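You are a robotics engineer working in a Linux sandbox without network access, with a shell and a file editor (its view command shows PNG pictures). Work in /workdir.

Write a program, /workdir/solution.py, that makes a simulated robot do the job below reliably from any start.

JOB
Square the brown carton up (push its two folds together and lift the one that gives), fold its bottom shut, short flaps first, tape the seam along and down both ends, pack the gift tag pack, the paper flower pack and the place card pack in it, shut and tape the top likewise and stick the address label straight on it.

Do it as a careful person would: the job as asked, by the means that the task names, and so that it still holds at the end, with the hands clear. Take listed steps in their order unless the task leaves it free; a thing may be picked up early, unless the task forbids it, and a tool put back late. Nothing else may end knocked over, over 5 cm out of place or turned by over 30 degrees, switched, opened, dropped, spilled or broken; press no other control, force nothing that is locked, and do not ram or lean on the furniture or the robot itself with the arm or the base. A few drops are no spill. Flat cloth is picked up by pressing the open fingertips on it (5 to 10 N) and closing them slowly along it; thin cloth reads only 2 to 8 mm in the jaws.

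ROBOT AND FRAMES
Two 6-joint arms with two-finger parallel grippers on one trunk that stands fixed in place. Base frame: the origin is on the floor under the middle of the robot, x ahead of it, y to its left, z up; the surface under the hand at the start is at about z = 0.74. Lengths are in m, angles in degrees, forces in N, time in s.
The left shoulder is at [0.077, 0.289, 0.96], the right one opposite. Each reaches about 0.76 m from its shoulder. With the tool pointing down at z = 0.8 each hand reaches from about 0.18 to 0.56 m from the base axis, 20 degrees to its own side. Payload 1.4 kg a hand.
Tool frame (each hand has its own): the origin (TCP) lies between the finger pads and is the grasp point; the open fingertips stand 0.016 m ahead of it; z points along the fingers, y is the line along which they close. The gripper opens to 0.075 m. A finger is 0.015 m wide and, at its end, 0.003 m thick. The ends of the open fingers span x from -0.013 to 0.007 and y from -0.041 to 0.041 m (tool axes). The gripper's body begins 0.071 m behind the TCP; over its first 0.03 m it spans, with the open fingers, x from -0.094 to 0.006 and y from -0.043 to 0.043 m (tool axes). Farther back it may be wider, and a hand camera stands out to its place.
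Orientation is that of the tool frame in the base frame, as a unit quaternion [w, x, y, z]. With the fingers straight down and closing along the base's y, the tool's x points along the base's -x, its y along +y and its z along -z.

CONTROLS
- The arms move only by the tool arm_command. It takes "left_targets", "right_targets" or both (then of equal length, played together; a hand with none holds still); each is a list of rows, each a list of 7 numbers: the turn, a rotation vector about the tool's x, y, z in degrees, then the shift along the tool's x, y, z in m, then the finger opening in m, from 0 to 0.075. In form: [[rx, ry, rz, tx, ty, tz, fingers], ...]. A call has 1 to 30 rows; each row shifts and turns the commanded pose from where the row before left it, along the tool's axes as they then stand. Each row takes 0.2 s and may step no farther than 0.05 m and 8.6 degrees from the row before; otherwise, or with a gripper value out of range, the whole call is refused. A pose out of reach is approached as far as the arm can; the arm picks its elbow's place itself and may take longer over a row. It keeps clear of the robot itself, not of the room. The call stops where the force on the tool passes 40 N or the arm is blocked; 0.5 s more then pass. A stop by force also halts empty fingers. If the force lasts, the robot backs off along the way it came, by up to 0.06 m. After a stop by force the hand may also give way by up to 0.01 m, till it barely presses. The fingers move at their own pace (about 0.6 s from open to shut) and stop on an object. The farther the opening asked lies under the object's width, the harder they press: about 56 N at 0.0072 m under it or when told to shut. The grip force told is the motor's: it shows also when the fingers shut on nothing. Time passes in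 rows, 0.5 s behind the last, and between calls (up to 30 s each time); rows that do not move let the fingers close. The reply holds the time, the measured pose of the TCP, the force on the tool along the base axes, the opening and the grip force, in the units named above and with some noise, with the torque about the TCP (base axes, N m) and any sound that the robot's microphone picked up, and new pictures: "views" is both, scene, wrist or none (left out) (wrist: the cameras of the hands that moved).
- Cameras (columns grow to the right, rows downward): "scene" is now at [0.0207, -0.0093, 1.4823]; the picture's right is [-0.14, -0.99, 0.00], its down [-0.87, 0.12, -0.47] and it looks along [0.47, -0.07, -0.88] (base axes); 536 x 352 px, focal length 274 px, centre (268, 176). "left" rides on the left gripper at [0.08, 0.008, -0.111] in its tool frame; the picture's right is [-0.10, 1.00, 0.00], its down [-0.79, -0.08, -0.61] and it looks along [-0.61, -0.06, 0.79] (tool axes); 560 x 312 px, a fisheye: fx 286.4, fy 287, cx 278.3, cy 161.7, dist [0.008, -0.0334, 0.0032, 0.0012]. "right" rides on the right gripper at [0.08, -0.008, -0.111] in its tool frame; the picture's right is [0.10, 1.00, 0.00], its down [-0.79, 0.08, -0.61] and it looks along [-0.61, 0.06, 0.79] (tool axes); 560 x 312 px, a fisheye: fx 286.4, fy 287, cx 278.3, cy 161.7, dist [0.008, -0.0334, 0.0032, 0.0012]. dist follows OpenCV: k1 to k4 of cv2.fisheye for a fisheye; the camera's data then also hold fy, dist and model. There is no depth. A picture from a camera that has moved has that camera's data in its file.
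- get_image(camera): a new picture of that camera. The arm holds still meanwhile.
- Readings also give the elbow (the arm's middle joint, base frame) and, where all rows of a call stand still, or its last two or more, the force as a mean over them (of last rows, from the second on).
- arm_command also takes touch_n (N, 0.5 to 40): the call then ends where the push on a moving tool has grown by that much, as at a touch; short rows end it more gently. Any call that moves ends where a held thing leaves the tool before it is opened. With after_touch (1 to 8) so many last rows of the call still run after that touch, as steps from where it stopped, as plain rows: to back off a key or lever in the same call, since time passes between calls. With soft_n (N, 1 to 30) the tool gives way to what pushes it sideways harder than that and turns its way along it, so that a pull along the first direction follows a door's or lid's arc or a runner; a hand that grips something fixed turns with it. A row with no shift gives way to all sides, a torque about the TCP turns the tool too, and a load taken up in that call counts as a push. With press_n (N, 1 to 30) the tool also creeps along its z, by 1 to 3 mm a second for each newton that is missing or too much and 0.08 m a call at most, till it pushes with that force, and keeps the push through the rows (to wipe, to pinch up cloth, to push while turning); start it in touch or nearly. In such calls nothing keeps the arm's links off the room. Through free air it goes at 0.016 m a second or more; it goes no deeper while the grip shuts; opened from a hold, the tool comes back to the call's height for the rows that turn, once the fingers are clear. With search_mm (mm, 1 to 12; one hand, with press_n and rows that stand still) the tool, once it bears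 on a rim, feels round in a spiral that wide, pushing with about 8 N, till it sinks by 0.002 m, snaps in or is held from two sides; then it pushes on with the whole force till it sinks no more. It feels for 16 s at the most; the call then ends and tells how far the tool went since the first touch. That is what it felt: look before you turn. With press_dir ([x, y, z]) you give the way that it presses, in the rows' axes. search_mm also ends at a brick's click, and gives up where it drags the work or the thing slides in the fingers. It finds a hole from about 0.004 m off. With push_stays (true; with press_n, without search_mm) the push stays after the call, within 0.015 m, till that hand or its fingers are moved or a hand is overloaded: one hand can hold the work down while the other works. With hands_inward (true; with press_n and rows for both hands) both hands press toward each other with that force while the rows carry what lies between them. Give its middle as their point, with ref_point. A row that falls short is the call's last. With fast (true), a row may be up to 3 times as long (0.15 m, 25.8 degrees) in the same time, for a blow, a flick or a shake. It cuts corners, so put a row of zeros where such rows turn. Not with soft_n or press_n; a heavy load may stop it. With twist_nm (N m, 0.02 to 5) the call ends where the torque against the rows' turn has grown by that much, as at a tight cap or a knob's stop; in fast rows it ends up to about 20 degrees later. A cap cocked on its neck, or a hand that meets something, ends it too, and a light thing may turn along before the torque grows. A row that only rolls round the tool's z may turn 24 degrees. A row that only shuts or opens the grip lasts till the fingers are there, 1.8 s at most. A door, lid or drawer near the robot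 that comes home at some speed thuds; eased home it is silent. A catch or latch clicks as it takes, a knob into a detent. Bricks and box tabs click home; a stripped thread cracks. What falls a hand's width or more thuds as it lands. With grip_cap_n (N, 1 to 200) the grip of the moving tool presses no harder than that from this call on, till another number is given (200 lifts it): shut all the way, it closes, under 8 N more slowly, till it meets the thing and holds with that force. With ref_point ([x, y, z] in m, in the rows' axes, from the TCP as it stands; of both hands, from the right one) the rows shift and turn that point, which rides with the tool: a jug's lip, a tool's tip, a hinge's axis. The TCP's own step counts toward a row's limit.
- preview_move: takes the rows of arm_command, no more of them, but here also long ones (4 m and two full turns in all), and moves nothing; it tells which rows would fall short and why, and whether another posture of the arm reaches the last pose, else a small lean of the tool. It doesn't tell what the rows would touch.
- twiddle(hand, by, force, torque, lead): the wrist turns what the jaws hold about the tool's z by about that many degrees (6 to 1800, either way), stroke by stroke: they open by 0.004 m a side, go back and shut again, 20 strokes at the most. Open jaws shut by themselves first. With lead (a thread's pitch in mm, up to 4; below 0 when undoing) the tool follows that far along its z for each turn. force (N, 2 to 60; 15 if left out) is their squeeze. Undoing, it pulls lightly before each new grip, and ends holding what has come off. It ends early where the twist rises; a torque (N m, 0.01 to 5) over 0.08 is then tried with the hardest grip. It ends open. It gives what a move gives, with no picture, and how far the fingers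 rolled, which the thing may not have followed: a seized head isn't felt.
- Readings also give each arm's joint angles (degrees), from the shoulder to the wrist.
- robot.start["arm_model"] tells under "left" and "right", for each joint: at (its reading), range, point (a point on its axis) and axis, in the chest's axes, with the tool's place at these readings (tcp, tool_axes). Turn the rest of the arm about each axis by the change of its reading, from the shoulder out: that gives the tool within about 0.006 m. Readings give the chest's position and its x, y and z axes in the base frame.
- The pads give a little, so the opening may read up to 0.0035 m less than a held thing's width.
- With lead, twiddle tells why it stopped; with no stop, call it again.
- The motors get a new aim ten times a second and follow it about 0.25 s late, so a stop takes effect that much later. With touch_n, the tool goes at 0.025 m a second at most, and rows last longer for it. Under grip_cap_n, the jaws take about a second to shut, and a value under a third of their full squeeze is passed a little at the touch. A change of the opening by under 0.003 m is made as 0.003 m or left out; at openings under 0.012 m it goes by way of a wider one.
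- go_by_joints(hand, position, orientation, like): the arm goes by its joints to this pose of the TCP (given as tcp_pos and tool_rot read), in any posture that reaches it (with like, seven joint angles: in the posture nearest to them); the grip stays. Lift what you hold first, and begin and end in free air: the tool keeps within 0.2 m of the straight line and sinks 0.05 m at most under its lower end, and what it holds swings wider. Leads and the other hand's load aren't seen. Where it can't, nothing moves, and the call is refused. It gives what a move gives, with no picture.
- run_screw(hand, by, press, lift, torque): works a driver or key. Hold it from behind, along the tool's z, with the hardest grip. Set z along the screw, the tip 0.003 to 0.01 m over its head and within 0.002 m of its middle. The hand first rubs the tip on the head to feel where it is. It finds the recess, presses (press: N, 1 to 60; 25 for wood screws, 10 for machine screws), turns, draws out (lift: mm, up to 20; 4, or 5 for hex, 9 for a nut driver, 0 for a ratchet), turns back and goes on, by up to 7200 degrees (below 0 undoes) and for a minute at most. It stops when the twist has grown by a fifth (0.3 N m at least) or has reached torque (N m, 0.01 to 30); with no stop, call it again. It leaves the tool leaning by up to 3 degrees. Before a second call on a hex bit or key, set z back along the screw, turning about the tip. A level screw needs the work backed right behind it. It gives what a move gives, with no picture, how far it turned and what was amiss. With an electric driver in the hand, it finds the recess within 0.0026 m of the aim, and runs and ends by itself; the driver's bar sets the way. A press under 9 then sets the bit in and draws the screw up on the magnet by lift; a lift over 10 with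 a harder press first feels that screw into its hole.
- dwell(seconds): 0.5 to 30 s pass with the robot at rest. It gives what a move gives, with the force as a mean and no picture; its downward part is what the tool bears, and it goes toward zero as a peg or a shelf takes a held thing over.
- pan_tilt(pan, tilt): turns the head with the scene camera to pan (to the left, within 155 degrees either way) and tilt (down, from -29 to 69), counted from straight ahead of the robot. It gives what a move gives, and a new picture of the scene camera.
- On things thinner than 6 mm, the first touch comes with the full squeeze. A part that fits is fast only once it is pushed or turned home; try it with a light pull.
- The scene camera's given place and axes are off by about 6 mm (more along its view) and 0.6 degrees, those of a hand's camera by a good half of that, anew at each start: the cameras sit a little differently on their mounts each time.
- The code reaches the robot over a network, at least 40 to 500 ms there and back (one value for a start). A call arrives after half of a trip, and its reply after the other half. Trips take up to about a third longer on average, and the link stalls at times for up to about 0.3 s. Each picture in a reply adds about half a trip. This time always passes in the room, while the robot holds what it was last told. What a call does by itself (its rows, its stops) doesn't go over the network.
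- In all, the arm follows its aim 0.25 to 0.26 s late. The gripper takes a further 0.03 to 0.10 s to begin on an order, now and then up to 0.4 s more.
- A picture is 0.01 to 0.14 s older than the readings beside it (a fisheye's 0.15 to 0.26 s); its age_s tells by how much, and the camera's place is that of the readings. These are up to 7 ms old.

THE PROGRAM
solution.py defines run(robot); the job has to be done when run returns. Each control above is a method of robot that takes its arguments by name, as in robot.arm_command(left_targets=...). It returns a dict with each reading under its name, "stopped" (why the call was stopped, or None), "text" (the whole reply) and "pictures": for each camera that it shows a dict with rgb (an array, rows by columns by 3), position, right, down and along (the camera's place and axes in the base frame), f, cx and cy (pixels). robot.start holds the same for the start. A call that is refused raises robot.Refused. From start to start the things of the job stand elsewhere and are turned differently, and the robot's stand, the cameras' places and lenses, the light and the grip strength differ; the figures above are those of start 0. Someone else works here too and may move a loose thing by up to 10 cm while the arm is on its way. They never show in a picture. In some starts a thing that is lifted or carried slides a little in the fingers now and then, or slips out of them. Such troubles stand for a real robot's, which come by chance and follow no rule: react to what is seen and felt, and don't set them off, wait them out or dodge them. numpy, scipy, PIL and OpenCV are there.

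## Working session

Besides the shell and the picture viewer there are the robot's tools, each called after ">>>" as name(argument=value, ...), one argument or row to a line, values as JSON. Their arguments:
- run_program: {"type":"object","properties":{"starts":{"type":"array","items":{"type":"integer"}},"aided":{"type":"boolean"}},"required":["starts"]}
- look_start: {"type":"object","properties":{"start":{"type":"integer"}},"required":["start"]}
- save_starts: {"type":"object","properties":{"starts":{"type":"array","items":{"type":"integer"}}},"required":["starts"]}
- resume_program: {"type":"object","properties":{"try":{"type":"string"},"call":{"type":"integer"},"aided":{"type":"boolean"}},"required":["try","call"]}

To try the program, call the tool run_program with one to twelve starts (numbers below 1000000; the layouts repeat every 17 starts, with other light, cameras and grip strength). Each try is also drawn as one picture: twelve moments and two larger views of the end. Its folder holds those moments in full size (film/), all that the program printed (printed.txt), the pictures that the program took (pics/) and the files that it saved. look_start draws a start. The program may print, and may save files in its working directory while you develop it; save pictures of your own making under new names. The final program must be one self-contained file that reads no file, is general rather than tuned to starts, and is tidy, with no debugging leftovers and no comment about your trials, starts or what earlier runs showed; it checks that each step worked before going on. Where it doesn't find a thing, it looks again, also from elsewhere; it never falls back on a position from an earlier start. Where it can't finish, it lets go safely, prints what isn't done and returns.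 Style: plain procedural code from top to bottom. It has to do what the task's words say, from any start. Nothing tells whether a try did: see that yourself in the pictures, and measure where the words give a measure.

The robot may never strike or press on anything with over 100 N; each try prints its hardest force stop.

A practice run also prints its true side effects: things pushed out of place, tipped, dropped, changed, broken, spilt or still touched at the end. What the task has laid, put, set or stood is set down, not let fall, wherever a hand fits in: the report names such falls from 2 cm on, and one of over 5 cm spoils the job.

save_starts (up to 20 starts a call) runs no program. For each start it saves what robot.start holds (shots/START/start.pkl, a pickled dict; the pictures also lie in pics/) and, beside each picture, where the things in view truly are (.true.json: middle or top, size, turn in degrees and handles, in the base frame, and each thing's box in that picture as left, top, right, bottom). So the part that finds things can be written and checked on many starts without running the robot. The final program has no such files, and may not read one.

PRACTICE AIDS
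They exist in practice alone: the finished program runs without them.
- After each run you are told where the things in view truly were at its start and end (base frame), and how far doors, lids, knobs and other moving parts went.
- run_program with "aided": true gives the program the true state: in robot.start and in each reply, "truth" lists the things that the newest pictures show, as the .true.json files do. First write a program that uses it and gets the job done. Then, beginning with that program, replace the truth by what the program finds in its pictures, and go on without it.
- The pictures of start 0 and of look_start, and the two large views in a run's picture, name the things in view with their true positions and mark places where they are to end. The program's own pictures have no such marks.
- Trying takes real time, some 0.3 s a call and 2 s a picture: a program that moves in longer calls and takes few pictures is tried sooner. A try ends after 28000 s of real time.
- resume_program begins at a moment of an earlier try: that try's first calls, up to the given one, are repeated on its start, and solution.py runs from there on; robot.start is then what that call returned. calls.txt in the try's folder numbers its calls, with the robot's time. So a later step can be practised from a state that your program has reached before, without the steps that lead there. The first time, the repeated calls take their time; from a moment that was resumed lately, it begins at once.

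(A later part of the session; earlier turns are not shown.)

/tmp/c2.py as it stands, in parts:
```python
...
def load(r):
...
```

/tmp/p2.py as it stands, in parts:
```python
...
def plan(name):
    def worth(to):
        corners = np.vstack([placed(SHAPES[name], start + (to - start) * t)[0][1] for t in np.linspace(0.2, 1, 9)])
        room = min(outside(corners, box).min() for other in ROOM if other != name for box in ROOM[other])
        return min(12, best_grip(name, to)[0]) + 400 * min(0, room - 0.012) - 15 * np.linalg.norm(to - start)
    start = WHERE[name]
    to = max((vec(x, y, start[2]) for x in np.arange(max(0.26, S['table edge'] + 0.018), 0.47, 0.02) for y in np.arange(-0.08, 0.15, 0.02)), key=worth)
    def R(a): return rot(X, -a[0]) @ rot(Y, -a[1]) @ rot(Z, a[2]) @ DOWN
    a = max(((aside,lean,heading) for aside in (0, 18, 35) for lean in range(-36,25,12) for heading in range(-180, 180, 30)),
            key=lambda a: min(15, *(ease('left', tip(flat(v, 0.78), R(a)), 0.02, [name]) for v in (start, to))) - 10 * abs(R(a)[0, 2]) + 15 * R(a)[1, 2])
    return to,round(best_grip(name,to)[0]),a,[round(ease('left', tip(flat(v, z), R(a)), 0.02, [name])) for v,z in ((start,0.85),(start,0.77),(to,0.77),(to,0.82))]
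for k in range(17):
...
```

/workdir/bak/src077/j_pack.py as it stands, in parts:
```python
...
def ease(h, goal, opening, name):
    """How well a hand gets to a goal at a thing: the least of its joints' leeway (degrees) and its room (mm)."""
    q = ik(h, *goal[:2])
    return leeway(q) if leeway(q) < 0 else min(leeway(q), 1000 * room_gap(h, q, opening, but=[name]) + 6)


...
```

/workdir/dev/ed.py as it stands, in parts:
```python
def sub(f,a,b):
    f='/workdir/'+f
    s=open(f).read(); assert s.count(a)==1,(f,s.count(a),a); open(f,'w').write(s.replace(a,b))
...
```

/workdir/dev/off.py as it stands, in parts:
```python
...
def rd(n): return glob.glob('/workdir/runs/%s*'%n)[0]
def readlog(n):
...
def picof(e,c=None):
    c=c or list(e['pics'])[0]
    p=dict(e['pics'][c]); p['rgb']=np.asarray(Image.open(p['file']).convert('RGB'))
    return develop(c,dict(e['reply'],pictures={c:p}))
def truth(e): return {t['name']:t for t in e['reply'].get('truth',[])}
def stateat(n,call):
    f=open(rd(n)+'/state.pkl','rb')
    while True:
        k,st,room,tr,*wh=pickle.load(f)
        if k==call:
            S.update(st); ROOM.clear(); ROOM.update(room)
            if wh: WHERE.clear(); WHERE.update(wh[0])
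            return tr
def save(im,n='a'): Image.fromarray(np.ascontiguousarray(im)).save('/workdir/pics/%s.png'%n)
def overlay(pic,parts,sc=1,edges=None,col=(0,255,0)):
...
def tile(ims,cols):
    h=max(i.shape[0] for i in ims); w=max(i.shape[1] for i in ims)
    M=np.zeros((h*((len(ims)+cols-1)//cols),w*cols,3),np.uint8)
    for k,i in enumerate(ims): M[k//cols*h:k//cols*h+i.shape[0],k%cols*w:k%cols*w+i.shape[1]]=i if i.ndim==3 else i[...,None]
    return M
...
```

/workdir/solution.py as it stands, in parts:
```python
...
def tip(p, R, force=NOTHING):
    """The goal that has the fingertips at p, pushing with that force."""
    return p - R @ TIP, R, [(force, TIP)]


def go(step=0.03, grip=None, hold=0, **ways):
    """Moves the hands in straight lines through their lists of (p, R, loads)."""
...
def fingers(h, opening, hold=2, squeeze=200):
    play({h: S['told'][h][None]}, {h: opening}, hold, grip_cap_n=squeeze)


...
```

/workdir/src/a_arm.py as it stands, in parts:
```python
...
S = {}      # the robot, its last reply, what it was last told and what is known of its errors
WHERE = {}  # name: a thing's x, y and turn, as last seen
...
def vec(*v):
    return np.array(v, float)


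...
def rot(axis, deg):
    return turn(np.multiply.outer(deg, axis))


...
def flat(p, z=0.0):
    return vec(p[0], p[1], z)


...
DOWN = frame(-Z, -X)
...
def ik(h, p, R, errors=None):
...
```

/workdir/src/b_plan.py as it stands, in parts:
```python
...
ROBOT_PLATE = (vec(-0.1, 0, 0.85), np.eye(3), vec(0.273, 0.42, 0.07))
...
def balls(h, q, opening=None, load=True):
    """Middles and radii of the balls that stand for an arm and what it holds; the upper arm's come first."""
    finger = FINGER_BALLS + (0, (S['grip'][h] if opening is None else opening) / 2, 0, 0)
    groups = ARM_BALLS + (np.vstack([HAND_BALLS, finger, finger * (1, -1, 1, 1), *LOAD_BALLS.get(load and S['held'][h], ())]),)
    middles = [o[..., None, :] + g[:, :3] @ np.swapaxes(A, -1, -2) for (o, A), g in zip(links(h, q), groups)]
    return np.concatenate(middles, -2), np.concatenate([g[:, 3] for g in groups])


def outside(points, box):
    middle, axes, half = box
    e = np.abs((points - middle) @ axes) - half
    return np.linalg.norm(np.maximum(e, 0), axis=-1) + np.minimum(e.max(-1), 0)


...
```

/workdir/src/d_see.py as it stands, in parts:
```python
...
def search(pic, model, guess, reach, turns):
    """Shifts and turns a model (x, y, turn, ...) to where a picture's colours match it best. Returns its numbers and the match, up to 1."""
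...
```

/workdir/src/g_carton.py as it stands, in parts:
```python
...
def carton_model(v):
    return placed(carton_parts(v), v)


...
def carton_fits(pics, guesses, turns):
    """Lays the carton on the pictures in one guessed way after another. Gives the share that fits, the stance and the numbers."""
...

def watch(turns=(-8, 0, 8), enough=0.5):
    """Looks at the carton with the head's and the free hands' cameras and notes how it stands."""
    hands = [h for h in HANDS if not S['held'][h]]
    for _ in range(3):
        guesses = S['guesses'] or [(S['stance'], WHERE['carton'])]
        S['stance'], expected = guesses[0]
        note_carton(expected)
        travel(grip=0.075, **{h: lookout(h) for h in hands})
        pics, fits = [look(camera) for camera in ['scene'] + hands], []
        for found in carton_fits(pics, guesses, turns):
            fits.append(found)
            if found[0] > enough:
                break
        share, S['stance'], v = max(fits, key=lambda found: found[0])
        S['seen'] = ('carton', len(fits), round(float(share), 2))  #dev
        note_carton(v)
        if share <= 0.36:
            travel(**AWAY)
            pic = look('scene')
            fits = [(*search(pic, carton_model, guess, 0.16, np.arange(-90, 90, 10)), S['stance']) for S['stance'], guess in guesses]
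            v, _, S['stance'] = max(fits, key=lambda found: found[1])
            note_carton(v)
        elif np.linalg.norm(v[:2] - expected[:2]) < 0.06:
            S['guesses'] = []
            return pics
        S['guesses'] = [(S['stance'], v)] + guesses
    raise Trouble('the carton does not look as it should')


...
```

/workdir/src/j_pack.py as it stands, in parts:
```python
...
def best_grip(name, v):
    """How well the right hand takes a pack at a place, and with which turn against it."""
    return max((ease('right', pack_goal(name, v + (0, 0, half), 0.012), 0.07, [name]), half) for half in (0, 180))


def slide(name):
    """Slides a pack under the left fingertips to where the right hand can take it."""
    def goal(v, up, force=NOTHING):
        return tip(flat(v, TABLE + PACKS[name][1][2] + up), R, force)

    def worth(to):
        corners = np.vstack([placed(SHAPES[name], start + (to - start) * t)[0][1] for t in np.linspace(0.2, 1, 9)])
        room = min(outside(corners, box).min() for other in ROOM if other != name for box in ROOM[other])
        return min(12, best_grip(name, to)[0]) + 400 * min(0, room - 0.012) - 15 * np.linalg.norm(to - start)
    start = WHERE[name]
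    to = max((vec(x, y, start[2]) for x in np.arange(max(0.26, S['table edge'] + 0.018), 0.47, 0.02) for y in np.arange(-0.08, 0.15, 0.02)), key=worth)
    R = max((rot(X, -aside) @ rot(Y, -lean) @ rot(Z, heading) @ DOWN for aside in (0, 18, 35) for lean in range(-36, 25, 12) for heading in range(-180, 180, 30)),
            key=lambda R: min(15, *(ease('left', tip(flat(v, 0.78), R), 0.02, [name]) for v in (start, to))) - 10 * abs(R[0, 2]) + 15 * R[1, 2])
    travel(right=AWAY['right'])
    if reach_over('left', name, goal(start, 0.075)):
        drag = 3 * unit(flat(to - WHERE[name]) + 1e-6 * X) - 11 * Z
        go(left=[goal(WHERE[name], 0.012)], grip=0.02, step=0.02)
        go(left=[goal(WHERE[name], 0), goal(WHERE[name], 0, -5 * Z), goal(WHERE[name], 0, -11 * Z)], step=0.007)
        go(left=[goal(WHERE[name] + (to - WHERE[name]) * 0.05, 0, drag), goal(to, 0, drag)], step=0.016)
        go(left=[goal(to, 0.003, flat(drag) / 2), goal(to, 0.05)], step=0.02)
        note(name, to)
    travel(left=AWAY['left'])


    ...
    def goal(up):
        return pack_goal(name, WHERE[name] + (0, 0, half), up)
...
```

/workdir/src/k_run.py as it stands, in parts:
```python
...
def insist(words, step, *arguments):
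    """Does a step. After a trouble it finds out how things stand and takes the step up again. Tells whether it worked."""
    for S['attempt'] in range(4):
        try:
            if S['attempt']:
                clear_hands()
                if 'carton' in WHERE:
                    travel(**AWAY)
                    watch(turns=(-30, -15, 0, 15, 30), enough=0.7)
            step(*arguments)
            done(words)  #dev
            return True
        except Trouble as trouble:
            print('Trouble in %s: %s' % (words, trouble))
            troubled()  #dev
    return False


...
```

```bash
cd /workdir && cat > /tmp/b2.py <<'EOF'
exec(open('/workdir/dev/off.py').read())
import re
out=pickle.load(open(rd('085_start15')+'/probe.pkl','rb'))
names=['up']*6+['fore']*7+['elb','wrj']+['wr']*2+['hb']*9+['neck']*3+['rod','rod','cam']+['f']*12
tab={}
for o,y,z,lean,heading,t in out:
    m=re.search(r'row 2: ([^;]*); short by ([0-9.]+)',t)
    if 'row 1' in t or not m: s='  r1   ' if 'row 1' in t else '  ok   '
    else:
        x=0.12+float(m.group(2)); R=rot(Y,-lean)@rot(Z,heading)@DOWN
        q=ik('left',*tip(vec(x,y,z),R)[:2]); mm,r=balls('left',q,o); g=outside(mm,ROBOT_PLATE)-r; g[:6]=9; k=g.argmin()
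        s='%3d%s%+3d%-2s'%(x*1000,' ' if 'body' in m.group(1) else '*',1000*g[k],names[k][:2])
    tab.setdefault((o,y,z,lean),{})[heading]=s
for k,v in tab.items(): print(k,' | '.join('%9s'%v.get(hh,'') for hh in (-120,-90,-60,-30,0,30,60,90)))
EOF
python3 /tmp/b2.py
```

```text
(0.02, 0.03, 0.76, 0) 245 -11hb | 207 -13hb | 198 -46ca | 187 -49ca | 170 -49ca | 186 -49ca | 201 -43ca |          
(0.02, 0.03, 0.76, -12) 223 -10hb | 188 -11hb | 182 -32ca | 172 -37ca | 163 -34ca | 172 -37ca | 181 -33ca |          
(0.02, 0.03, 0.76, -24) 203  -8hb | 168 -19f  | 168 -15ca | 164 -30ca | 155 -26ca | 163 -30ca | 168 -15ca |          
(0.02, 0.03, 0.76, -36) 184  -5f  |           |           |           |           | 157 -24ca | 162 -13f  |          
(0.02, 0.03, 0.84, 0) 186 -36f  | 180 -29f  | 181 -19f  | 178 -11f  | 172  -7f  | 178 -11f  | 181*-19f  |          
(0.02, 0.03, 0.84, -12) 180 -30f  | 176 -21f  | 179  -9f  | 177  -6f  | 170  -6f  | 176  -7f  | 177 -11f  |          
(0.02, 0.03, 0.84, -24) 176 -24f  | 176 -13f  | 177  -9f  | 177  -5f  | 170  -5f  | 175  -7f  | 176 -10f  |          
(0.02, 0.16, 0.76, 0) 245 -11hb | 207 -13hb | 198 -46ca | 188 -49ca | 172 -49ca | 186 -49ca | 201 -43ca | 234*+14hb
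(0.02, 0.16, 0.76, -12) 223 -10hb | 188 -11hb | 182 -32ca | 172 -37ca | 162 -34ca | 172 -37ca | 181 -33ca | 196* -3hb
(0.02, 0.16, 0.76, -24) 203  -8hb | 168 -19f  | 168 -15ca | 163 -30ca | 155 -26ca | 163 -30ca | 168 -15ca | 170 -17f 
(0.02, 0.16, 0.76, -36) 182  -7f  | 162 -17f  | 162 -13f  | 157 -24ca | 146 -24ca | 156 -25ca | 162 -13f  | 163 -17f 
(0.02, 0.16, 0.84, 0) 186 -37f  | 179 -30f  | 181 -19f  | 178 -11f  | 172  -7f  | 178 -11f  | 179 -21f  | 234*+18hb
(0.02, 0.16, 0.84, -12) 180 -30f  | 176 -21f  | 179  -9f  | 176  -7f  | 170  -6f  | 176  -7f  | 177 -11f  | 197* +0f 
(0.02, 0.16, 0.84, -24) 176 -24f  | 176 -13f  | 177  -9f  | 175  -7f  | 170  -5f  | 175  -7f  | 176 -10f  | 177 -12f 
(0.02, 0.16, 0.84, -36) 177  -8f  |           |           |           |           | 173  -7f  | 176  -8f  | 176 -10f 
(0.02, 0.26, 0.76, 0) 245 -11hb | 207 -12hb | 197 -46ca | 190 -49ca | 197 -49ca | 186 -49ca | 201 -43ca | 209 -10hb
(0.02, 0.26, 0.76, -12) 223 -10hb | 188 -11hb | 182 -32ca | 172 -37ca | 170 -34ca | 172 -37ca | 181 -33ca | 191  -8hb
(0.02, 0.26, 0.76, -24) 203  -8hb | 168 -19f  | 168 -15ca | 164 -30ca | 155 -26ca | 163 -30ca | 168 -15ca | 170 -17f 
(0.02, 0.26, 0.76, -36) 182  -7f  | 162 -17f  | 162 -13f  | 157 -24ca | 146 -24ca | 156 -25ca | 162 -13f  | 163 -17f 
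(0.02, 0.26, 0.84, 0) 186 -37f  | 179 -30f  | 181 -19f  | 210 +16hb | 220 +29ca | 178 -11f  | 179 -21f  | 182 -27f 
(0.02, 0.26, 0.84, -12) 180 -30f  | 176 -21f  | 179  -9f  | 182  -1f  | 191 +13f  | 176  -7f  | 177 -11f  | 179 -18f 
(0.02, 0.26, 0.84, -24) 176 -24f  | 175 -14f  | 177  -9f  | 175  -7f  | 170  -5f  | 175  -7f  | 176 -10f  | 177 -12f 
(0.02, 0.26, 0.84, -36) 176  -9f  | 175 -11f  | 176  -8f  | 173  -7f  | 168  -6f  | 173  -7f  | 175  -9f  | 176 -10f 
(0.075, 0.03, 0.76, -24) 203 -27f  | 168 -44f  | 168 -32f  | 164 -30ca | 155 -26ca | 163 -30ca | 168 -32f  |          
(0.075, 0.03, 0.84, -24) 176 -38f  | 176 -38f  | 177 -31f  | 177 -17f  | 170  -5f  | 175 -19f  | 176 -32f  |          
(0.075, 0.26, 0.76, -24) 203 -27f  | 168 -44f  | 168 -32f  | 164 -30ca | 155 -26ca | 163 -30ca | 168 -32f  | 170 -42f 
(0.075, 0.26, 0.84, -24) 176 -38f  | 175 -39f  | 177 -31f  | 175 -19f  | 170  -5f  | 175 -19f  | 176 -32f  | 177 -37f 
```

```bash
cd /workdir && sed -n '/^def reach_over/,$p' src/f_survey.py && cat dev/diag.py | head -70 && cat > /tmp/s1.py <<'EOF'
exec(open('/workdir/dev/off.py').read())
n='084_start8'; L=readlog(n)
ims=[]
for call in (261,269,273,285,301):
    stateat(n,call); 
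    e=[e for e in L if e['n']<=call][-1]
    T={}
    for e2 in L:
        if call-4<e2['n']<=call: T.update(truth(e2))
    print(call,WHERE['carton'].round(2),[(k[13:],t.get('turned',t.get('angle',list(t)))) for k,t in T.items() if 'top flap' in k])
    if call in (269,285):
        for e2 in L:
            if call-3<e2['n']<=call and e2['pics']:
                p=picof(e2); ims.append(overlay(p,carton_model(WHERE['carton'])))
save(tile(ims,3))
EOF
python3 /tmp/s1.py
```

```text
def reach_over(h, name, hover):
    """Brings a hand over a thing and finds that with the hand's camera. Tells whether it is still about where it was."""
    before = WHERE[name]
    if locate(name, look_from(h, hover), before, 0.11, (-24, -12, 0, 12, 24)):
        return np.all(np.abs(WHERE[name] - before) < (0.025, 0.025, 20))
    find_again(name, [h])
    stayed = np.all(np.abs(WHERE[name] - before) < (0.008, 0.008, 8))
    if stayed:
        travel(**{h: hover})
    return stayed


VERBOSE = LOUD = False


def cmp_carton(tag):
    T = TRUTH; c = T['brown carton']; v = WHERE['carton']
    a = [t['now'] if 'back' not in n else 180 - t['now'] for n, t in T.items() if n.endswith('wall')]
    fl = ' '.join(sorted(['%s%s%.0f' % (n.split()[2][0], n.split()[3][0].upper(), t['now']) for n, t in T.items() if 'flap' in n], key=lambda s: s[1] + s[0]))
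    if S['stance'] == 'lying':
        m = flat(c['centre']) + rot(Z, c['yaw']) @ X * 0.076 * cos(a[0]) * (len(v) > 8)
    else:
        m = flat(c['centre']) + rot(Z, c['yaw']) @ vec(0.076 * cos(a[0]), 0.077 if c['centre'][2] > 0.83 else -0.077, 0)
    print(tag, ((v[:2] - m[:2]) * 1000).round().astype(int), '%.0f sh%.0f' % (wrap(v[2] - c['yaw'] - 90, 180), a[0] - 90), (v[:3] * (100, 100, 1)).round().astype(int), *([v[4:].round().astype(int), fl] if VERBOSE else []))


def cmp_thing(name):
    v = WHERE[name]
    if name == 'gun':
        t = TRUTH['blue tape gun']; m = flat(t['centre']) + rot(Z, t['yaw']) @ vec(0.141, -0.05, 0); d = wrap(v[2] - t['yaw'])
    elif name == 'flat carton':
        t = TRUTH['brown carton']; m = flat(t['centre']) - rot(Z, t['yaw'] + 90) @ Y * 0.075; d = wrap(v[2] - t['yaw'] - 90)
    elif name == 'feeder':
        t = TRUTH['address label']; m = flat(t['centre']) + rot(Z, t['yaw'] + 90) @ X * 0.033; d = wrap(v[2] - t['yaw'] - 90)
    else:
        t = TRUTH[name]; m = vec(*t['centre']); d = wrap(v[2] - t['yaw'], 180)
    print('#%d %s err %s %.1f' % (S['robot'].n, name[:6], ((v[:2] - m[:2]) * 1000).round().astype(int), d), np.round(S['seen'][1:], 2), v.round(3))


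_watch, _reach_over, _has_moved, _ffc = watch, reach_over, has_moved, find_flat_carton


def watch(*a, **k):
    import sys
    try:
        return _watch(*a, **k)
    finally:
        if 'brown carton' in TRUTH and (LOUD or S['seen'][1] > 4 or S['seen'][2] < 0.42): cmp_carton('#%d %s %s' % (S['robot'].n, sys._getframe(1).f_code.co_name, S['seen'][1:]))


def reach_over(h, name, hover):
    r = _reach_over(h, name, hover)
    if TRUTH and (LOUD or not r): cmp_thing(name)
    return r


def find_flat_carton():
    _ffc()
    if TRUTH and LOUD: cmp_thing('flat carton')


def has_moved(*a):
    r = _has_moved(*a)
    if r or S['seen'][1] < 0.3: print('has_moved', r, S['seen'])
    return r
261 [  0.42  -0.21  -0.7    2.47  -9.7  -11.78   5.95   2.18] [('right top flap', ['name', 'centre', 'handles', 'moves', 'axis', 'pivot', 'now', 'shut_open']), ('left top flap', ['name', 'centre', 'handles', 'moves', 'axis', 'pivot', 'now', 'shut_open']), ('front top flap', ['name', 'centre', 'handles', 'moves', 'axis', 'pivot', 'now', 'shut_open']), ('back top flap', ['name', 'centre', 'handles', 'moves', 'axis', 'pivot', 'now', 'shut_open'])]
269 [  0.42  -0.21  -0.55   2.56 -10.59 -11.87   4.73   3.38] [('right top flap', ['name', 'centre', 'handles', 'moves', 'axis', 'pivot', 'now', 'shut_open']), ('left top flap', ['name', 'centre', 'handles', 'moves', 'axis', 'pivot', 'now', 'shut_open']), ('front top flap', ['name', 'centre', 'handles', 'moves', 'axis', 'pivot', 'now', 'shut_open']), ('back top flap', ['name', 'centre', 'handles', 'moves', 'axis', 'pivot', 'now', 'shut_open'])]
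273 [  0.42  -0.21  -0.55   2.56 -10.59 -11.87   4.73   3.38] [('right top flap', ['name', 'centre', 'handles', 'moves', 'axis', 'pivot', 'now', 'shut_open']), ('left top flap', ['name', 'centre', 'handles', 'moves', 'axis', 'pivot', 'now', 'shut_open']), ('front top flap', ['name', 'centre', 'handles', 'moves', 'axis', 'pivot', 'now', 'shut_open']), ('back top flap', ['name', 'centre', 'handles', 'moves', 'axis', 'pivot', 'now', 'shut_open'])]
285 [  0.42  -0.21  -1.06   1.75 -12.48 -11.9    3.63   2.43] [('right top flap', ['name', 'centre', 'handles', 'moves', 'axis', 'pivot', 'now', 'shut_open']), ('left top flap', ['name', 'centre', 'handles', 'moves', 'axis', 'pivot', 'now', 'shut_open']), ('front top flap', ['name', 'centre', 'handles', 'moves', 'axis', 'pivot', 'now', 'shut_open']), ('back top flap', ['name', 'centre', 'handles', 'moves', 'axis', 'pivot', 'now', 'shut_open'])]
301 [  0.42  -0.21  -1.63   1.94 -11.7  -11.45 -25.75 -23.79] [('right top flap', ['name', 'centre', 'handles', 'moves', 'axis', 'pivot', 'now', 'shut_open']), ('left top flap', ['name', 'centre', 'handles', 'moves', 'axis', 'pivot', 'now', 'shut_open']), ('front top flap', ['name', 'centre', 'handles', 'moves', 'axis', 'pivot', 'now', 'shut_open']), ('back top flap', ['name', 'centre', 'handles', 'moves', 'axis', 'pivot', 'now', 'shut_open'])]
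```

View /workdir/pics/a.png

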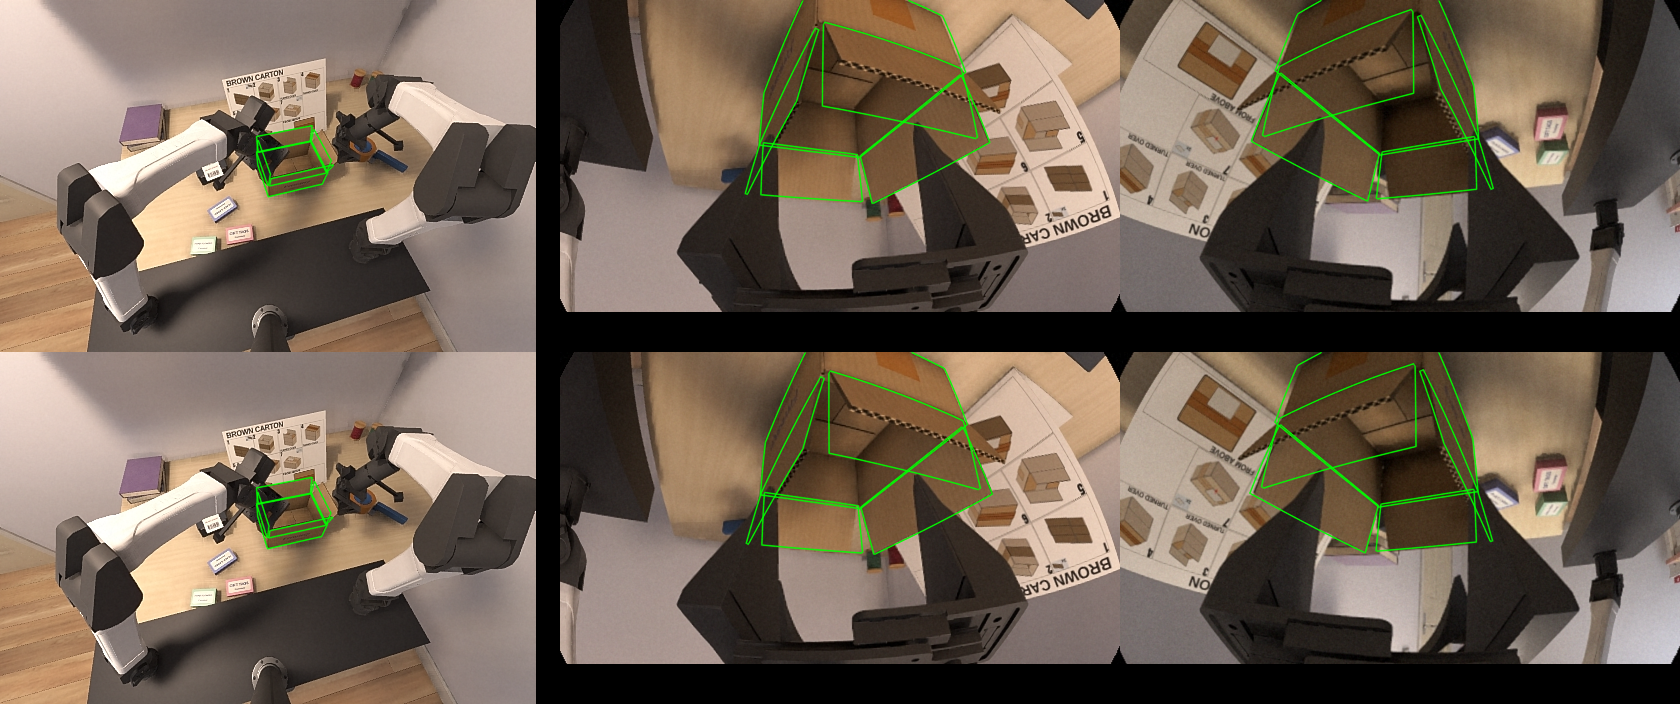

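```bash
cd /workdir && cat src/d_see.py; sed -n '70,200p' dev/diag.py
```

```text
# ---------------------------------------------------------------- seeing

def project(pic, points):
    """The pixels of points of the base frame."""
    c = (points - pic['at']) @ pic['axes']
    if pic.get('model') != 'fisheye':
        return (pic['cx'], pic['cy']) + pic['f'] * c[..., :2] / np.maximum(c[..., 2:], 1e-3)
    r = np.linalg.norm(c[..., :2], axis=-1, keepdims=True) + 1e-12
    angle = np.minimum(np.arctan2(r, c[..., 2:]), 1.45)
    bent = angle * np.polyval([*pic['dist'][::-1], 1], angle ** 2)
    return (pic['cx'], pic['cy']) + (pic['f'], pic['fy']) * c[..., :2] * bent / r


def rays(pic, pixels):
    """The directions in the base frame that these pixels look in."""
    c = (np.asarray(pixels, float) - (pic['cx'], pic['cy'])) / (pic['f'], pic.get('fy', pic['f']))
    if pic.get('model') == 'fisheye':
        angle = r = np.linalg.norm(c, axis=-1, keepdims=True) + 1e-12
        for _ in range(8):
            angle = r / np.polyval([*pic['dist'][::-1], 1], np.minimum(angle, 1.45) ** 2)
        c = c / r * np.tan(np.minimum(angle, 1.45))
    return np.concatenate([c, np.ones_like(c[..., :1])], -1) @ pic['axes'].T


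def on_plane(pic, pixels, z):
    d = rays(pic, pixels)
    return pic['at'] + d * (z - pic['at'][2]) / np.minimum(d[..., 2:], -1e-3)


def sample(image, pixels):
    """The image at these pixels; 0 outside it."""
    pixels = np.asarray(pixels, np.float32)
    grid = pixels.reshape(-1, pixels.shape[-2], 2)
    return cv2.remap(image, grid, None, cv2.INTER_LINEAR, borderMode=cv2.BORDER_CONSTANT).reshape(pixels.shape[:-1] + image.shape[2:])


def camera_pose(pic, errors, mount):
    """Where a camera truly is, given the errors of its arm and of its mount (degrees, mm)."""
    at, axes = vec(*pic['position']), frame(pic['along'], vec(*pic['right']))
    at, axes = at + axes @ mount[3:] / 1000, axes @ turn(mount[:3])
    if pic['camera'] in HANDS:
        h = pic['camera']
        (p0, R0), (p1, R1) = fk(h, pic['joints'][h], AS_READ), fk(h, pic['joints'][h], errors[h])
        at, axes = p1 + R1 @ R0.T @ (at - p0), R1 @ R0.T @ axes
    return {'at': at, 'axes': axes}


def hand_parts(h, q, opening):
    p, R = fk(h, q)
    finger = np.vstack([block(vec(-0.0445, 0.015, -0.071), vec(0.101, 0.03, 0))[:4], block(vec(-0.0015, 0.0015, 0.016), vec(0.015, 0.003, 0))[:4]])
    finger += Y * opening / 2
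    return [(None, p + c @ R.T) for c in (finger, finger * (1, -1, 1), block(vec(-0.045, 0, -0.075), vec(0.1, 0.1, 0.02)))]


def card_colour(pic, colours):
    """How a camera shows the flat carton; before that is found, how it shows the warmest part of the table's middle."""
    known = 'flat carton' in WHERE
    middle, half = (flat(WHERE['flat carton']), 0.07) if known else (vec(0.42, -0.2, 0), 0.2)
    pixels = project(pic, middle + np.stack(np.meshgrid(*[np.linspace(-half, half, 30)] * 2, [TABLE]), -1).reshape(-1, 3))
    seen = sample(colours, pixels)[sample(pic['free'], pixels) > 0.99]
    if len(seen) < 20:
        raise Trouble('a camera does not show the carton')
    return np.median(seen[seen[:, 0] >= np.percentile(seen[:, 0], 20 if known else 70)], 0)


def develop(camera, reply):
    """A reply's picture with its camera's true pose, its colours as against the carton's, and where the robot hides the room."""
    pic = dict(reply['pictures'][camera], camera=camera, joints={h: joints(h, reply) for h in HANDS}, maps={})
    pic.update(camera_pose(pic, S['errors'], S['mount'][camera]))
    r, g, b = np.moveaxis(np.log(pic['rgb'].astype(np.float32) + 8), -1, 0)
    colours = np.dstack([r - b, g - (r + b) / 2 - 0.13 * (r - b), (r + g + b) / 3])
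    if camera in HANDS:
        hidden = paint(pic, hand_parts(camera, pic['joints'][camera], reply[camera + '_finger_gap']))
    else:
        hidden = paint(pic, [(None, block(vec(0.1, 0, 0.89), vec(0.1, 0.82, 0.02)))])
    hidden = cv2.dilate(hidden, np.ones((9, 9)))
    for h in set(HANDS) - {camera}:
        middles, radii = balls(h, pic['joints'][h], load=False)
        depths = (middles - pic['at']) @ pic['axes'][:, 2]
        for pixel, radius, depth in zip(project(pic, middles), radii, depths):
            if depth > 0.06 and np.abs(pixel - (pic['cx'], pic['cy'])).max() < 330:
                cv2.circle(hidden, pixel.astype(int).tolist(), int(pic['f'] * radius / depth), 1, -1)
    pic['free'] = (hidden == 0).astype(np.float32)
    if camera not in S['colours']:
        S['colours'][camera] = card_colour(pic, colours)
    pic['warm'], pic['green'], pic['light'] = np.moveaxis(colours - S['colours'][camera], -1, 0)
    return pic


def look(camera):
    return develop(camera, call('get_image', camera=camera))


def colour_map(pic, colour):
    """Per pixel: 1 where it has that colour, -1 where it has not, 0 where that cannot be told."""
    if colour not in pic['maps']:
        warm, green, light = pic['warm'], pic['green'], pic['light']
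        tests = {'brown': lambda: [(warm + 0.13) / 0.11, (green + 0.1) / 0.04],
                 'pink': lambda: [(-green - 0.065) / 0.04, (warm + 0.56) / 0.08],
                 'green': lambda: [(green - 0.05) / 0.025, (warm + 0.8) / 0.1, (-0.05 - warm) / 0.1, (246.0 - pic['rgb'][..., 0]) / 5],
                 'blue': lambda: [(-1.26 * warm - 2 * green - 0.86) / 0.12, (warm + 1.4) / 0.1],
                 'navy': lambda: [(-warm - 0.85) / 0.2],
                 'orange': lambda: [(warm - 0.2) / 0.2],
                 'black': lambda: [(-light - 0.2) / 0.2, (-warm - 0.36) / 0.08],
                 'white': lambda: [(light + 0.05) / 0.3, (-warm - 0.39) / 0.08]}[colour]()
        known = pic['free'] if colour in ('black', 'white') else pic['free'] * np.clip((light + 1.8) / 0.4, 0, 1)
        if colour in ('pink', 'green'):
            known = known * (pic['rgb'][..., 1] < 250)
        pic['maps'][colour] = (np.clip(np.min(tests, 0), -1, 1) * known).astype(np.float32)
    return pic['maps'][colour]


def rim_edges(pic, corners):
    """Those edges of a prism that form its outline in a picture, as pairs of corner numbers."""
    n = len(corners) // 2
    i, j = np.arange(n), (np.arange(n) + 1) % n
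    a, b, c = np.array([np.r_[i, 0, n], np.r_[j, 1, n + 1], np.r_[i + n, 2, n + 2]])
    normals = np.cross(corners[b] - corners[a], corners[c] - corners[a])
    faces = ((pic['at'] - corners[a]) * normals).sum(1) * ((corners[a] - corners.mean(0)) * normals).sum(1) > 0
    edges = np.column_stack([np.r_[i, i + n, j], np.r_[j, j + n, j + n]])
    return edges[np.r_[faces[:n] != faces[n], faces[:n] != faces[n + 1], faces[:n] != faces[j]]]


def paint(pic, parts):
    """An image that holds, for each pixel, the number of the last of the parts (colour, corners) to cover it, from 1 on."""
    image = np.zeros(pic['rgb'].shape[:2], np.uint8)
    t = np.linspace(0, 1, 5)[:, None, None]
    for number, (_, corners) in enumerate(parts, 1):
        ends = corners[rim_edges(pic, corners)]
        pixels = np.clip(project(pic, ends[:, 0] * t + ends[:, 1] * (1 - t)).reshape(-1, 2), -2000, 2000)
        if len(pixels):
            cv2.fillConvexPoly(image, cv2.convexHull(np.round(pixels * 8).astype(np.int32)), number, shift=3)
    return image


def outline(pic, parts, reach):
    """Points on the parts' outlines (as weights of their corners), the outward normals, and where the picture has the edge."""
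    image = paint(pic, parts).astype(np.float32)
    corners = np.vstack([c for _, c in parts])
    kinds = np.array([None] + [colour for colour, _ in parts])
    offsets = np.arange(-reach - 3, reach + 4)
    found, first, count = [], 0, 0
    for colour, own in parts:
        for a, b in rim_edges(pic, own) + first if colour else ():
            n = min(40, int(np.linalg.norm(np.diff(project(pic, corners[[a, b]]), axis=0)) / 4))
            if n == 0:
                continue
            weights = np.zeros((n, len(corners)))
            weights[:, b] = (np.arange(n) + 0.5) / n
            weights[:, a] = 1 - weights[:, b]
            points = weights @ corners
            pixels = project(pic, points)
            along = project(pic, points + 0.01 * (corners[b] - corners[a])) - pixels
            normals = along[:, ::-1] * (1, -1) / (np.linalg.norm(along, axis=1, keepdims=True) + 1e-9)
            normals *= np.sign(((pixels - project(pic, points + 0.01 * (own.mean(0) - points))) * normals).sum(1))[:, None]
            inner, outer = (kinds[np.round(sample(image, np.round(pixels + k * normals))).astype(int)] for k in (-1.0, 2.5))
            profile = sample(colour_map(pic, colour), pixels[:, None] + offsets[:, None] * normals[:, None])
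            shown = (inner == colour) & (outer != colour) & (np.abs(profile[:, [reach, reach + 6]]).min(1) > 0.05)
            sums = np.cumsum(profile, 1)
            steps = (2 * sums[:, 3:-3] - sums[:, :-6] - sums[:, 6:]) / 3
            best = np.argmax(steps - 0.5 * (offsets[3:-3] / reach) ** 2, 1)
            rows = np.arange(n)
            window = profile[rows[:, None], best[:, None] + np.arange(1, 7)]
            high, low = window[:, :2].max(1), window[:, 4:].min(1)
            shift = offsets[best] + 0.5 + np.clip((window - low[:, None]) / np.maximum(high - low, 0.5)[:, None], 0, 1).sum(1)
            good = (inner == colour) & (outer != colour) & (steps[rows, best] > 1.1)
            count += (shown | good).sum()
            found.append((weights[good], normals[good], (pixels + shift[:, None] * normals)[good]))
        first += len(own)
    return [np.vstack(f) for f in zip(*found or [(np.zeros((0, len(corners))), np.zeros((0, 2)), np.zeros((0, 2)))])] + [count]


def misses(pic, parts, edges):
    weights, normals, pixels = edges[:3]
    return ((project(pic, weights @ np.vstack([c for _, c in parts])) - pixels) * normals).sum(1)


def fit(pics, model, guess, spread, reaches=(12, 8, 5, 3, 3)):
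    """Lays a model's outline on the pictures. Returns its numbers and the share of the outline that fits.

    The cameras never agree exactly, so each of several pictures may shift by a few pixels."""
    count = len(guess)
    slack = [0.7 if pic['camera'] == 'scene' else 2.0 for pic in pics[:None if len(pics) > 1 else 0]]
    guess, spread = np.r_[guess, np.zeros(2 * len(slack))], np.r_[spread, np.repeat(slack, 2)]

    def shifted(x):
        return [dict(pic, cx=pic['cx'] + dx, cy=pic['cy'] + dy) for pic, (dx, dy) in zip(pics, x[count:].reshape(-1, 2))] or pics

    def residuals(x):
        parts = model(x[:count])
        return np.concatenate([misses(pic, parts, e) for pic, e in zip(shifted(x), edges)])
    x = guess.copy()
    for reach in reaches:
        edges = [outline(pic, model(x[:count]), reach) for pic in shifted(x)]
        r = residuals(x)
        J = np.column_stack([residuals(x + d) - r for d in np.diag(spread) * 0.01]) * 100
        step = np.zeros(len(x))
        for _ in range(6):
            w = 0.25 / (1 + ((r + J @ step) / (reach / 4)) ** 2) ** 2 / (reach / 3) ** 2
            step = -np.linalg.solve(J.T @ (J * w[:, None]) + np.eye(len(x)), J.T @ (w * r) + (x - guess) / spread)
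        x = x + step * spread
    return x[:count], (np.abs(r + J @ step) < 1.2).sum() / max(20, sum(e[3] for e in edges))


def search(pic, model, guess, reach, turns):
    """Shifts and turns a model (x, y, turn, ...) to where a picture's colours match it best. Returns its numbers and the match, up to 1."""
    cell, best = 0.003, (guess, -1.0)
    corners = np.vstack([c for _, c in model(guess)])
    half = int(np.linalg.norm(corners[:, :2] - guess[:2], axis=1).max() / cell + np.ptp(corners[:, 2]) / cell) + 6
    n = int(reach / cell) + 1
    steps = np.arange(-half - n, half + n + 1) * cell
    pixels = project(pic, np.stack(np.meshgrid(guess[0] + steps, guess[1] + steps, corners[:, 2].mean(), indexing='ij'), -1)[:, :, 0])
    colours = {colour for colour, _ in model(guess)} - {None}
    maps = {colour: sample(colour_map(pic, colour), pixels) for colour in colours}
    for more in turns:
        numbers = np.r_[guess[:2], guess[2] + more, guess[3:]]
        parts = model(numbers)
        image = np.round(sample(paint(pic, parts), np.round(pixels[n:-n, n:-n]))).astype(int)
        kinds = np.array(['room'] + [colour for colour, _ in parts])[image]
        match = 0
        for colour in colours:
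            inside = (kinds == colour).astype(np.float32)
            ring = cv2.dilate(inside, np.ones((9, 9))) * (kinds == 'room')
            pattern = (inside / (inside.sum() + 1) - 0.5 * ring / (ring.sum() + 1)).astype(np.float32)
            whole, sure = (cv2.matchTemplate(m, pattern, cv2.TM_CCORR) for m in (maps[colour], np.maximum(maps[colour], 0)))
            match = match + np.minimum((whole + 0.5) / 2, 1.5 * sure) / len(colours)
        if match.max() > best[1]:
            numbers[:2] += (np.array(np.unravel_index(match.argmax(), match.shape)) - n) * cell
            best = (numbers, match.max())
    return best
```

```bash
cd /workdir && cat > /tmp/s2.py <<'EOF'
exec(open('/workdir/dev/off.py').read())
import sys
for n in sys.argv[1:]:
    L=readlog(n)
    for i,e in enumerate(L):
        if e['name']=='get_image' and 'scene' in e['pics'] and any(t.startswith('watch:') for t in e['tags'][:6]):
            who=[t for t in e['tags'] if t.split(':')[0] not in ('call','look','watch','<listcomp>')][0].split(':')[0]
            stateat(n,e['n']-1)
            G=S['guesses']
            if len(G)<2 or who not in ('spread_short_flaps','spread_long_flaps','fold_short_flaps','fold_long_flaps','half_is_taped'): continue
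            E=[e]+[x for x in L[i+1:i+3] if x['name']=='get_image']
            pics=[picof(x) for x in E]
            out=[]
            for g in G:
                sh,st,v=next(carton_fits(pics,[g],(0,)))
                out.append('%.2f %s'%(sh,v[4:8].round().astype(int)))
            print(n[4:],e['n'],who,' | '.join(out),flush=True)
EOF
(python3 /tmp/s2.py 084_start8 084_start15 > /tmp/o1.txt &  python3 /tmp/s2.py 084_start23 084_start13 > /tmp/o2.txt; wait); cat /tmp/o1.txt /tmp/o2.txt
```

```text
start8 109 spread_long_flaps 0.55 [-10 -12   3   3] | 0.53 [-2  0  7  0]
start8 119 fold_short_flaps 0.58 [-10 -11  88  88] | 0.44 [ -9 -12   3   2]
start8 129 fold_long_flaps 0.65 [51 52 88 87] | 0.30 [-11 -11  88  88]
start8 159 half_is_taped 0.69 [90 91 88 87] | 0.56 [52 52 88 87]
start8 228 half_is_taped 0.63 [90 91 82 85] | 0.64 [90 92 82 85]
start8 259 spread_long_flaps 0.54 [-10 -12   6   2] | 0.49 [2 1 4 4]
start8 267 spread_short_flaps 0.45 [-11 -12 -24 -26] | 0.49 [-11 -12   5   3]
start8 283 spread_short_flaps 0.47 [-11 -12 -24 -27] | 0.47 [-12 -12   3   2]
start8 299 spread_short_flaps 0.50 [-11 -11 -26 -24] | 0.47 [-12 -11   3   2]
start8 384 fold_short_flaps 0.56 [-12 -11  88  88] | 0.44 [-12 -11 -25 -23]
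start8 394 fold_long_flaps 0.56 [51 56 88 88] | 0.33 [-11 -11  88  88]
start8 424 half_is_taped 0.64 [89 89 88 88] | 0.63 [51 57 89 88]
start8 475 half_is_taped 0.66 [87 88 90 87] | 0.66 [86 88 90 87]
start15 107 spread_long_flaps 0.63 [-13 -11   4   0] | 0.56 [-3 -2  7  0]
start15 117 fold_short_flaps 0.60 [-10 -11  88  88] | 0.48 [-10 -11   4   0]
start15 127 fold_long_flaps 0.74 [52 52 88 86] | 0.38 [-10 -11  88  88]
start15 157 half_is_taped 0.71 [89 90 88 86] | 0.60 [53 52 88 86]
start15 214 half_is_taped 0.63 [88 89 82 86] | 0.66 [88 86 82 86]
start15 248 half_is_taped 0.62 [89 86 81 86] | 0.62 [88 86 81 86]
start15 301 spread_long_flaps 0.62 [-12 -12   3  -1] | 0.58 [ 3 -2  4 -1]
start15 309 spread_short_flaps 0.66 [-12 -11 -21 -26] | 0.55 [-12 -11   2  -2]
start23 104 spread_long_flaps 0.52 [-13 -12   1   5] | 0.50 [-5  3  4  6]
start23 114 fold_short_flaps 0.58 [-14 -10  88  88] | 0.43 [-14 -12   0   5]
start23 124 fold_long_flaps 0.59 [51 53 88 88] | 0.37 [-16 -10  88  88]
start23 154 half_is_taped 0.65 [90 90 87 85] | 0.58 [51 53 88 85]
start23 211 half_is_taped 0.61 [89 91 84 84] | 0.60 [89 91 84 84]
start23 255 spread_long_flaps 0.54 [-12 -12   4   5] | 0.50 [-2  3 10  4]
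start23 263 spread_short_flaps 0.57 [-13 -12 -25 -23] | 0.48 [-11 -11   4   3]
start23 343 fold_short_flaps 0.53 [-13 -10  88  88] | 0.41 [-12 -11 -24 -23]
start23 353 fold_long_flaps 0.55 [52 53 88 88] | 0.33 [-13 -10  88  88]
start23 383 half_is_taped 0.60 [89 90 88 85] | 0.59 [53 52 88 85]
start13 106 spread_long_flaps 0.61 [-10 -11   2   3] | 0.53 [-2 -1  4  2]
start13 116 fold_short_flaps 0.52 [-11 -10  88  88] | 0.47 [-11 -11   1   3]
start13 126 fold_long_flaps 0.52 [51 52 88 88] | 0.33 [-11 -10  88  88]
start13 156 half_is_taped 0.66 [91 89 85 87] | 0.54 [52 52 88 87]
start13 204 half_is_taped 0.55 [89 90 84 83] | 0.56 [88 90 84 83]
start13 244 spread_long_flaps 0.52 [-11 -12   3  -1] | 0.52 [-5 -2  6 -2]
start13 252 spread_short_flaps 0.52 [-11 -13 -24 -24] | 0.43 [-12 -13   2  -3]
start13 363 fold_short_flaps 0.57 [-10 -13  88  88] | 0.42 [-11 -13 -22 -25]
start13 373 fold_long_flaps 0.65 [52 51 87 88] | 0.26 [-10 -13  88  88]
start13 403 half_is_taped 0.72 [91 88 88 88] | 0.62 [52 51 88 88]
start13 477 half_is_taped 0.72 [87 86 88 87] | 0.71 [86 91 88 87]
```

```bash
cd /workdir && python3 - <<'EOF'
exec(open('dev/ed.py').read())
sub('src/g_carton.py','''def watch(turns=(-8, 0, 8), enough=0.5):
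    """Looks at the carton with the head's and the free hands' cameras and notes how it stands."""''','''def watch(turns=(-8, 0, 8), enough=0.5, trust=0.05):
    """Looks at the carton with the head's and the free hands' cameras and notes how it stands.

    Where the pictures hardly decide, the way that was intended counts for a little more."""''')
sub('src/g_carton.py','''        share, S['stance'], v = max(fits, key=lambda found: found[0])
''','''        share, S['stance'], v = fits[np.argmax([found[0] + trust * (k <= len(pics)) for k, found in enumerate(fits)])]
''')
sub('src/k_run.py',"enough=0.7)","enough=0.7, trust=0)")
sub('src/j_pack.py','''        return min(12, best_grip(name, to)[0]) + 400 * min(0, room - 0.012) - 15 * np.linalg.norm(to - start)
''','''        return min(12, best_grip(name, to)[0]) + 400 * min(0, room - 0.012) - 15 * np.linalg.norm(to - start)

    def handiness(R):
        eases = [ease('left', tip(flat(v, z), R), opening, [name]) for v, z, opening in ((start, 0.85, 0.075), (start, 0.78, 0.02), (to, 0.78, 0.02))]
        return min(15, *eases) - 10 * abs(R[0, 2]) + 15 * R[1, 2]
''')
sub('src/j_pack.py','''    R = max((rot(X, -aside) @ rot(Y, -lean) @ rot(Z, heading) @ DOWN for aside in (0, 18, 35) for lean in range(-36, 25, 12) for heading in range(-180, 180, 30)),
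            key=lambda R: min(15, *(ease('left', tip(flat(v, 0.78), R), 0.02, [name]) for v in (start, to))) - 10 * abs(R[0, 2]) + 15 * R[1, 2])
''','''    R = max((rot(X, -aside) @ rot(Y, -lean) @ rot(Z, heading) @ DOWN
             for aside in (0, 18, 35) for lean in range(-36, 25, 12) for heading in range(-180, 180, 30)), key=handiness)
''')
sub('src/j_pack.py','''        go(left=[goal(WHERE[name], 0.012)], grip=0.02, step=0.02)
''','''        fingers('left', 0.02)
        go(left=[goal(WHERE[name], 0.012)], step=0.02)
''')
EOF
python3 - <<'EOF'
s=open('/tmp/p2.py').read()
s=s.replace("key=lambda a: min(15, *(ease('left', tip(flat(v, 0.78), R(a)), 0.02, [name]) for v in (start, to)))","key=lambda a: min(15, ease('left', tip(flat(start, 0.85), R(a)), 0.075, [name]), *(ease('left', tip(flat(v, 0.78), R(a)), 0.02, [name]) for v in (start, to)))")
s=s.replace("[round(ease('left', tip(flat(v, z), R(a)), 0.02, [name])) for v,z in","[round(ease('left', tip(flat(v, z), R(a)), 0.075 if z==0.85 else 0.02, [name])) for v,z in")
open('/tmp/p2.py','w').write(s)
EOF
python3 /tmp/p2.py | grep -E "^(3|8|15|11|2) "; sed -n '/^def cmp_thing/,$p' dev/diag.py | tail -n +38; cat dev/common.py | head -80
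```

```text
2 [ 0.43 -0.21] gi 20/26 | pa [0.29 0.16] -32->[0.26 0.12] 15 (0, 0, -90) [35, 35, 35, 42] | pl [0.41 0.14] -31->[0.4 0.1] 12 (0, 0, -120) [27, 27, 33, 33]
3 [ 0.43 -0.21] gi 22/21 | pa [0.28 0.21] -23->[0.28 0.12] 16 (0, 0, -120) [21, 29, 30, 30] | pl [0.39 0.13] -13->[0.34 0.08] 19 (0, 0, -120) [30, 31, 35, 37]
8 [ 0.43 -0.21] gi [0.22 0.04] -5->[0.26 0.02] 18 (0, -24, 30) [17, 14, 24, 16] | pa [0.21 0.16] -11->[0.26 0.  ] 32 (0, -24, 60) [10, 30, 17, 17] | pl 24/12
11 [ 0.43 -0.23] gi [0.36 0.01] 0->[0.36 0.04] 19 (0, 0, -30) [17, 20, 35, 26] | pa [0.41 0.17] -31->[0.34 0.08] 18 (0, 0, -120) [23, 23, 35, 36] | pl [0.49 0.03] -2->[0.4  0.04] 18 (0, 12, -120) [26, 22, 29, 31]
15 [ 0.43 -0.21] gi [0.22 0.12] -34->[0.28 0.02] 22 (0, -24, 60) [13, 29, 21, 15] | pa [0.2  0.26] -40->[0.3  0.06] 16 (18, -36, 0) [14, 15, 13, 6] | pl [0.34 0.15] -11->[0.3  0.12] 13 (0, 0, -120) [33, 33, 35, 41]
    if r or S['seen'][1] < 0.3: print('has_moved', r, S['seen'])
    return r


def resync():
    S['told'] = {h: joints(h) for h in HANDS}
    S['aim'] = {h: (*pose(h), []) for h in HANDS}


def packs_now():
    rim, W = carton()
    print('#%d' % S['robot'].n, [(n[:2], ((vec(*t['centre']) - flat(rim, TABLE)) @ W * 1000).round().astype(int).tolist(), t['yaw'], t['tilt']) for n, t in TRUTH.items() if 'pack' in n], S['sounds'])
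    S['sounds'].clear()


def trace(at):
    if LOUD: print(*(at * 1000).round().astype(int), ''.join(w[0] for w in S['sounds']), end='|')


def done(words):
    odd = sorted({w for w in S['sounds'] if w not in ('rip', 'snap', 'nothing')})
    S['sounds'].clear()
    print('#%d %s' % (S['robot'].n, words[:4]), *odd, end=' ')
    if 'carton' in WHERE and 'brown carton' in TRUTH and words[:4] in ('squa', 'stan', 'tipp'): cmp_carton('')
    elif words[:4] in ('pack', 'fold'): print()
    if 'label' in words and TRUTH: label_now('')


def troubled():
    import sys, traceback
    print('   at #%d t%.0f' % (S['robot'].n, S['reply']['t']), [(f.name, f.lineno) for f in traceback.extract_tb(sys.exc_info()[2]) if f.name not in ('insist', 'go', 'play', 'call', 'both')][:4])


def packed(name):
    v, sure = sight(model_of(name, BERTHS[name][3]), look('right'), WHERE['carton'][:3], 0.08, every_turn(name))
    rim, W = carton()
    print('seen', ((flat(v) - flat(rim)) @ W * 1000).round()[:2], round(v[2]), S['seen'][1:], end=' ')
    if name in TRUTH:
        t = TRUTH[name]; print(((vec(*t['centre']) - flat(rim, TABLE)) @ W * 1000).round().astype(int).tolist(), t['yaw'], t['tilt'], end=' ')


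def label_now(tag):
    t = TRUTH['address label']; rim, W = carton()
    print('#%d' % S['robot'].n, tag, ((vec(*t['centre']) - rim) @ W * 1000).round(), t['yaw'], t['tilt'], t['foot_top_z'], 'carton', TRUTH['brown carton']['yaw'], S['sounds'])
    S['sounds'].clear()
```

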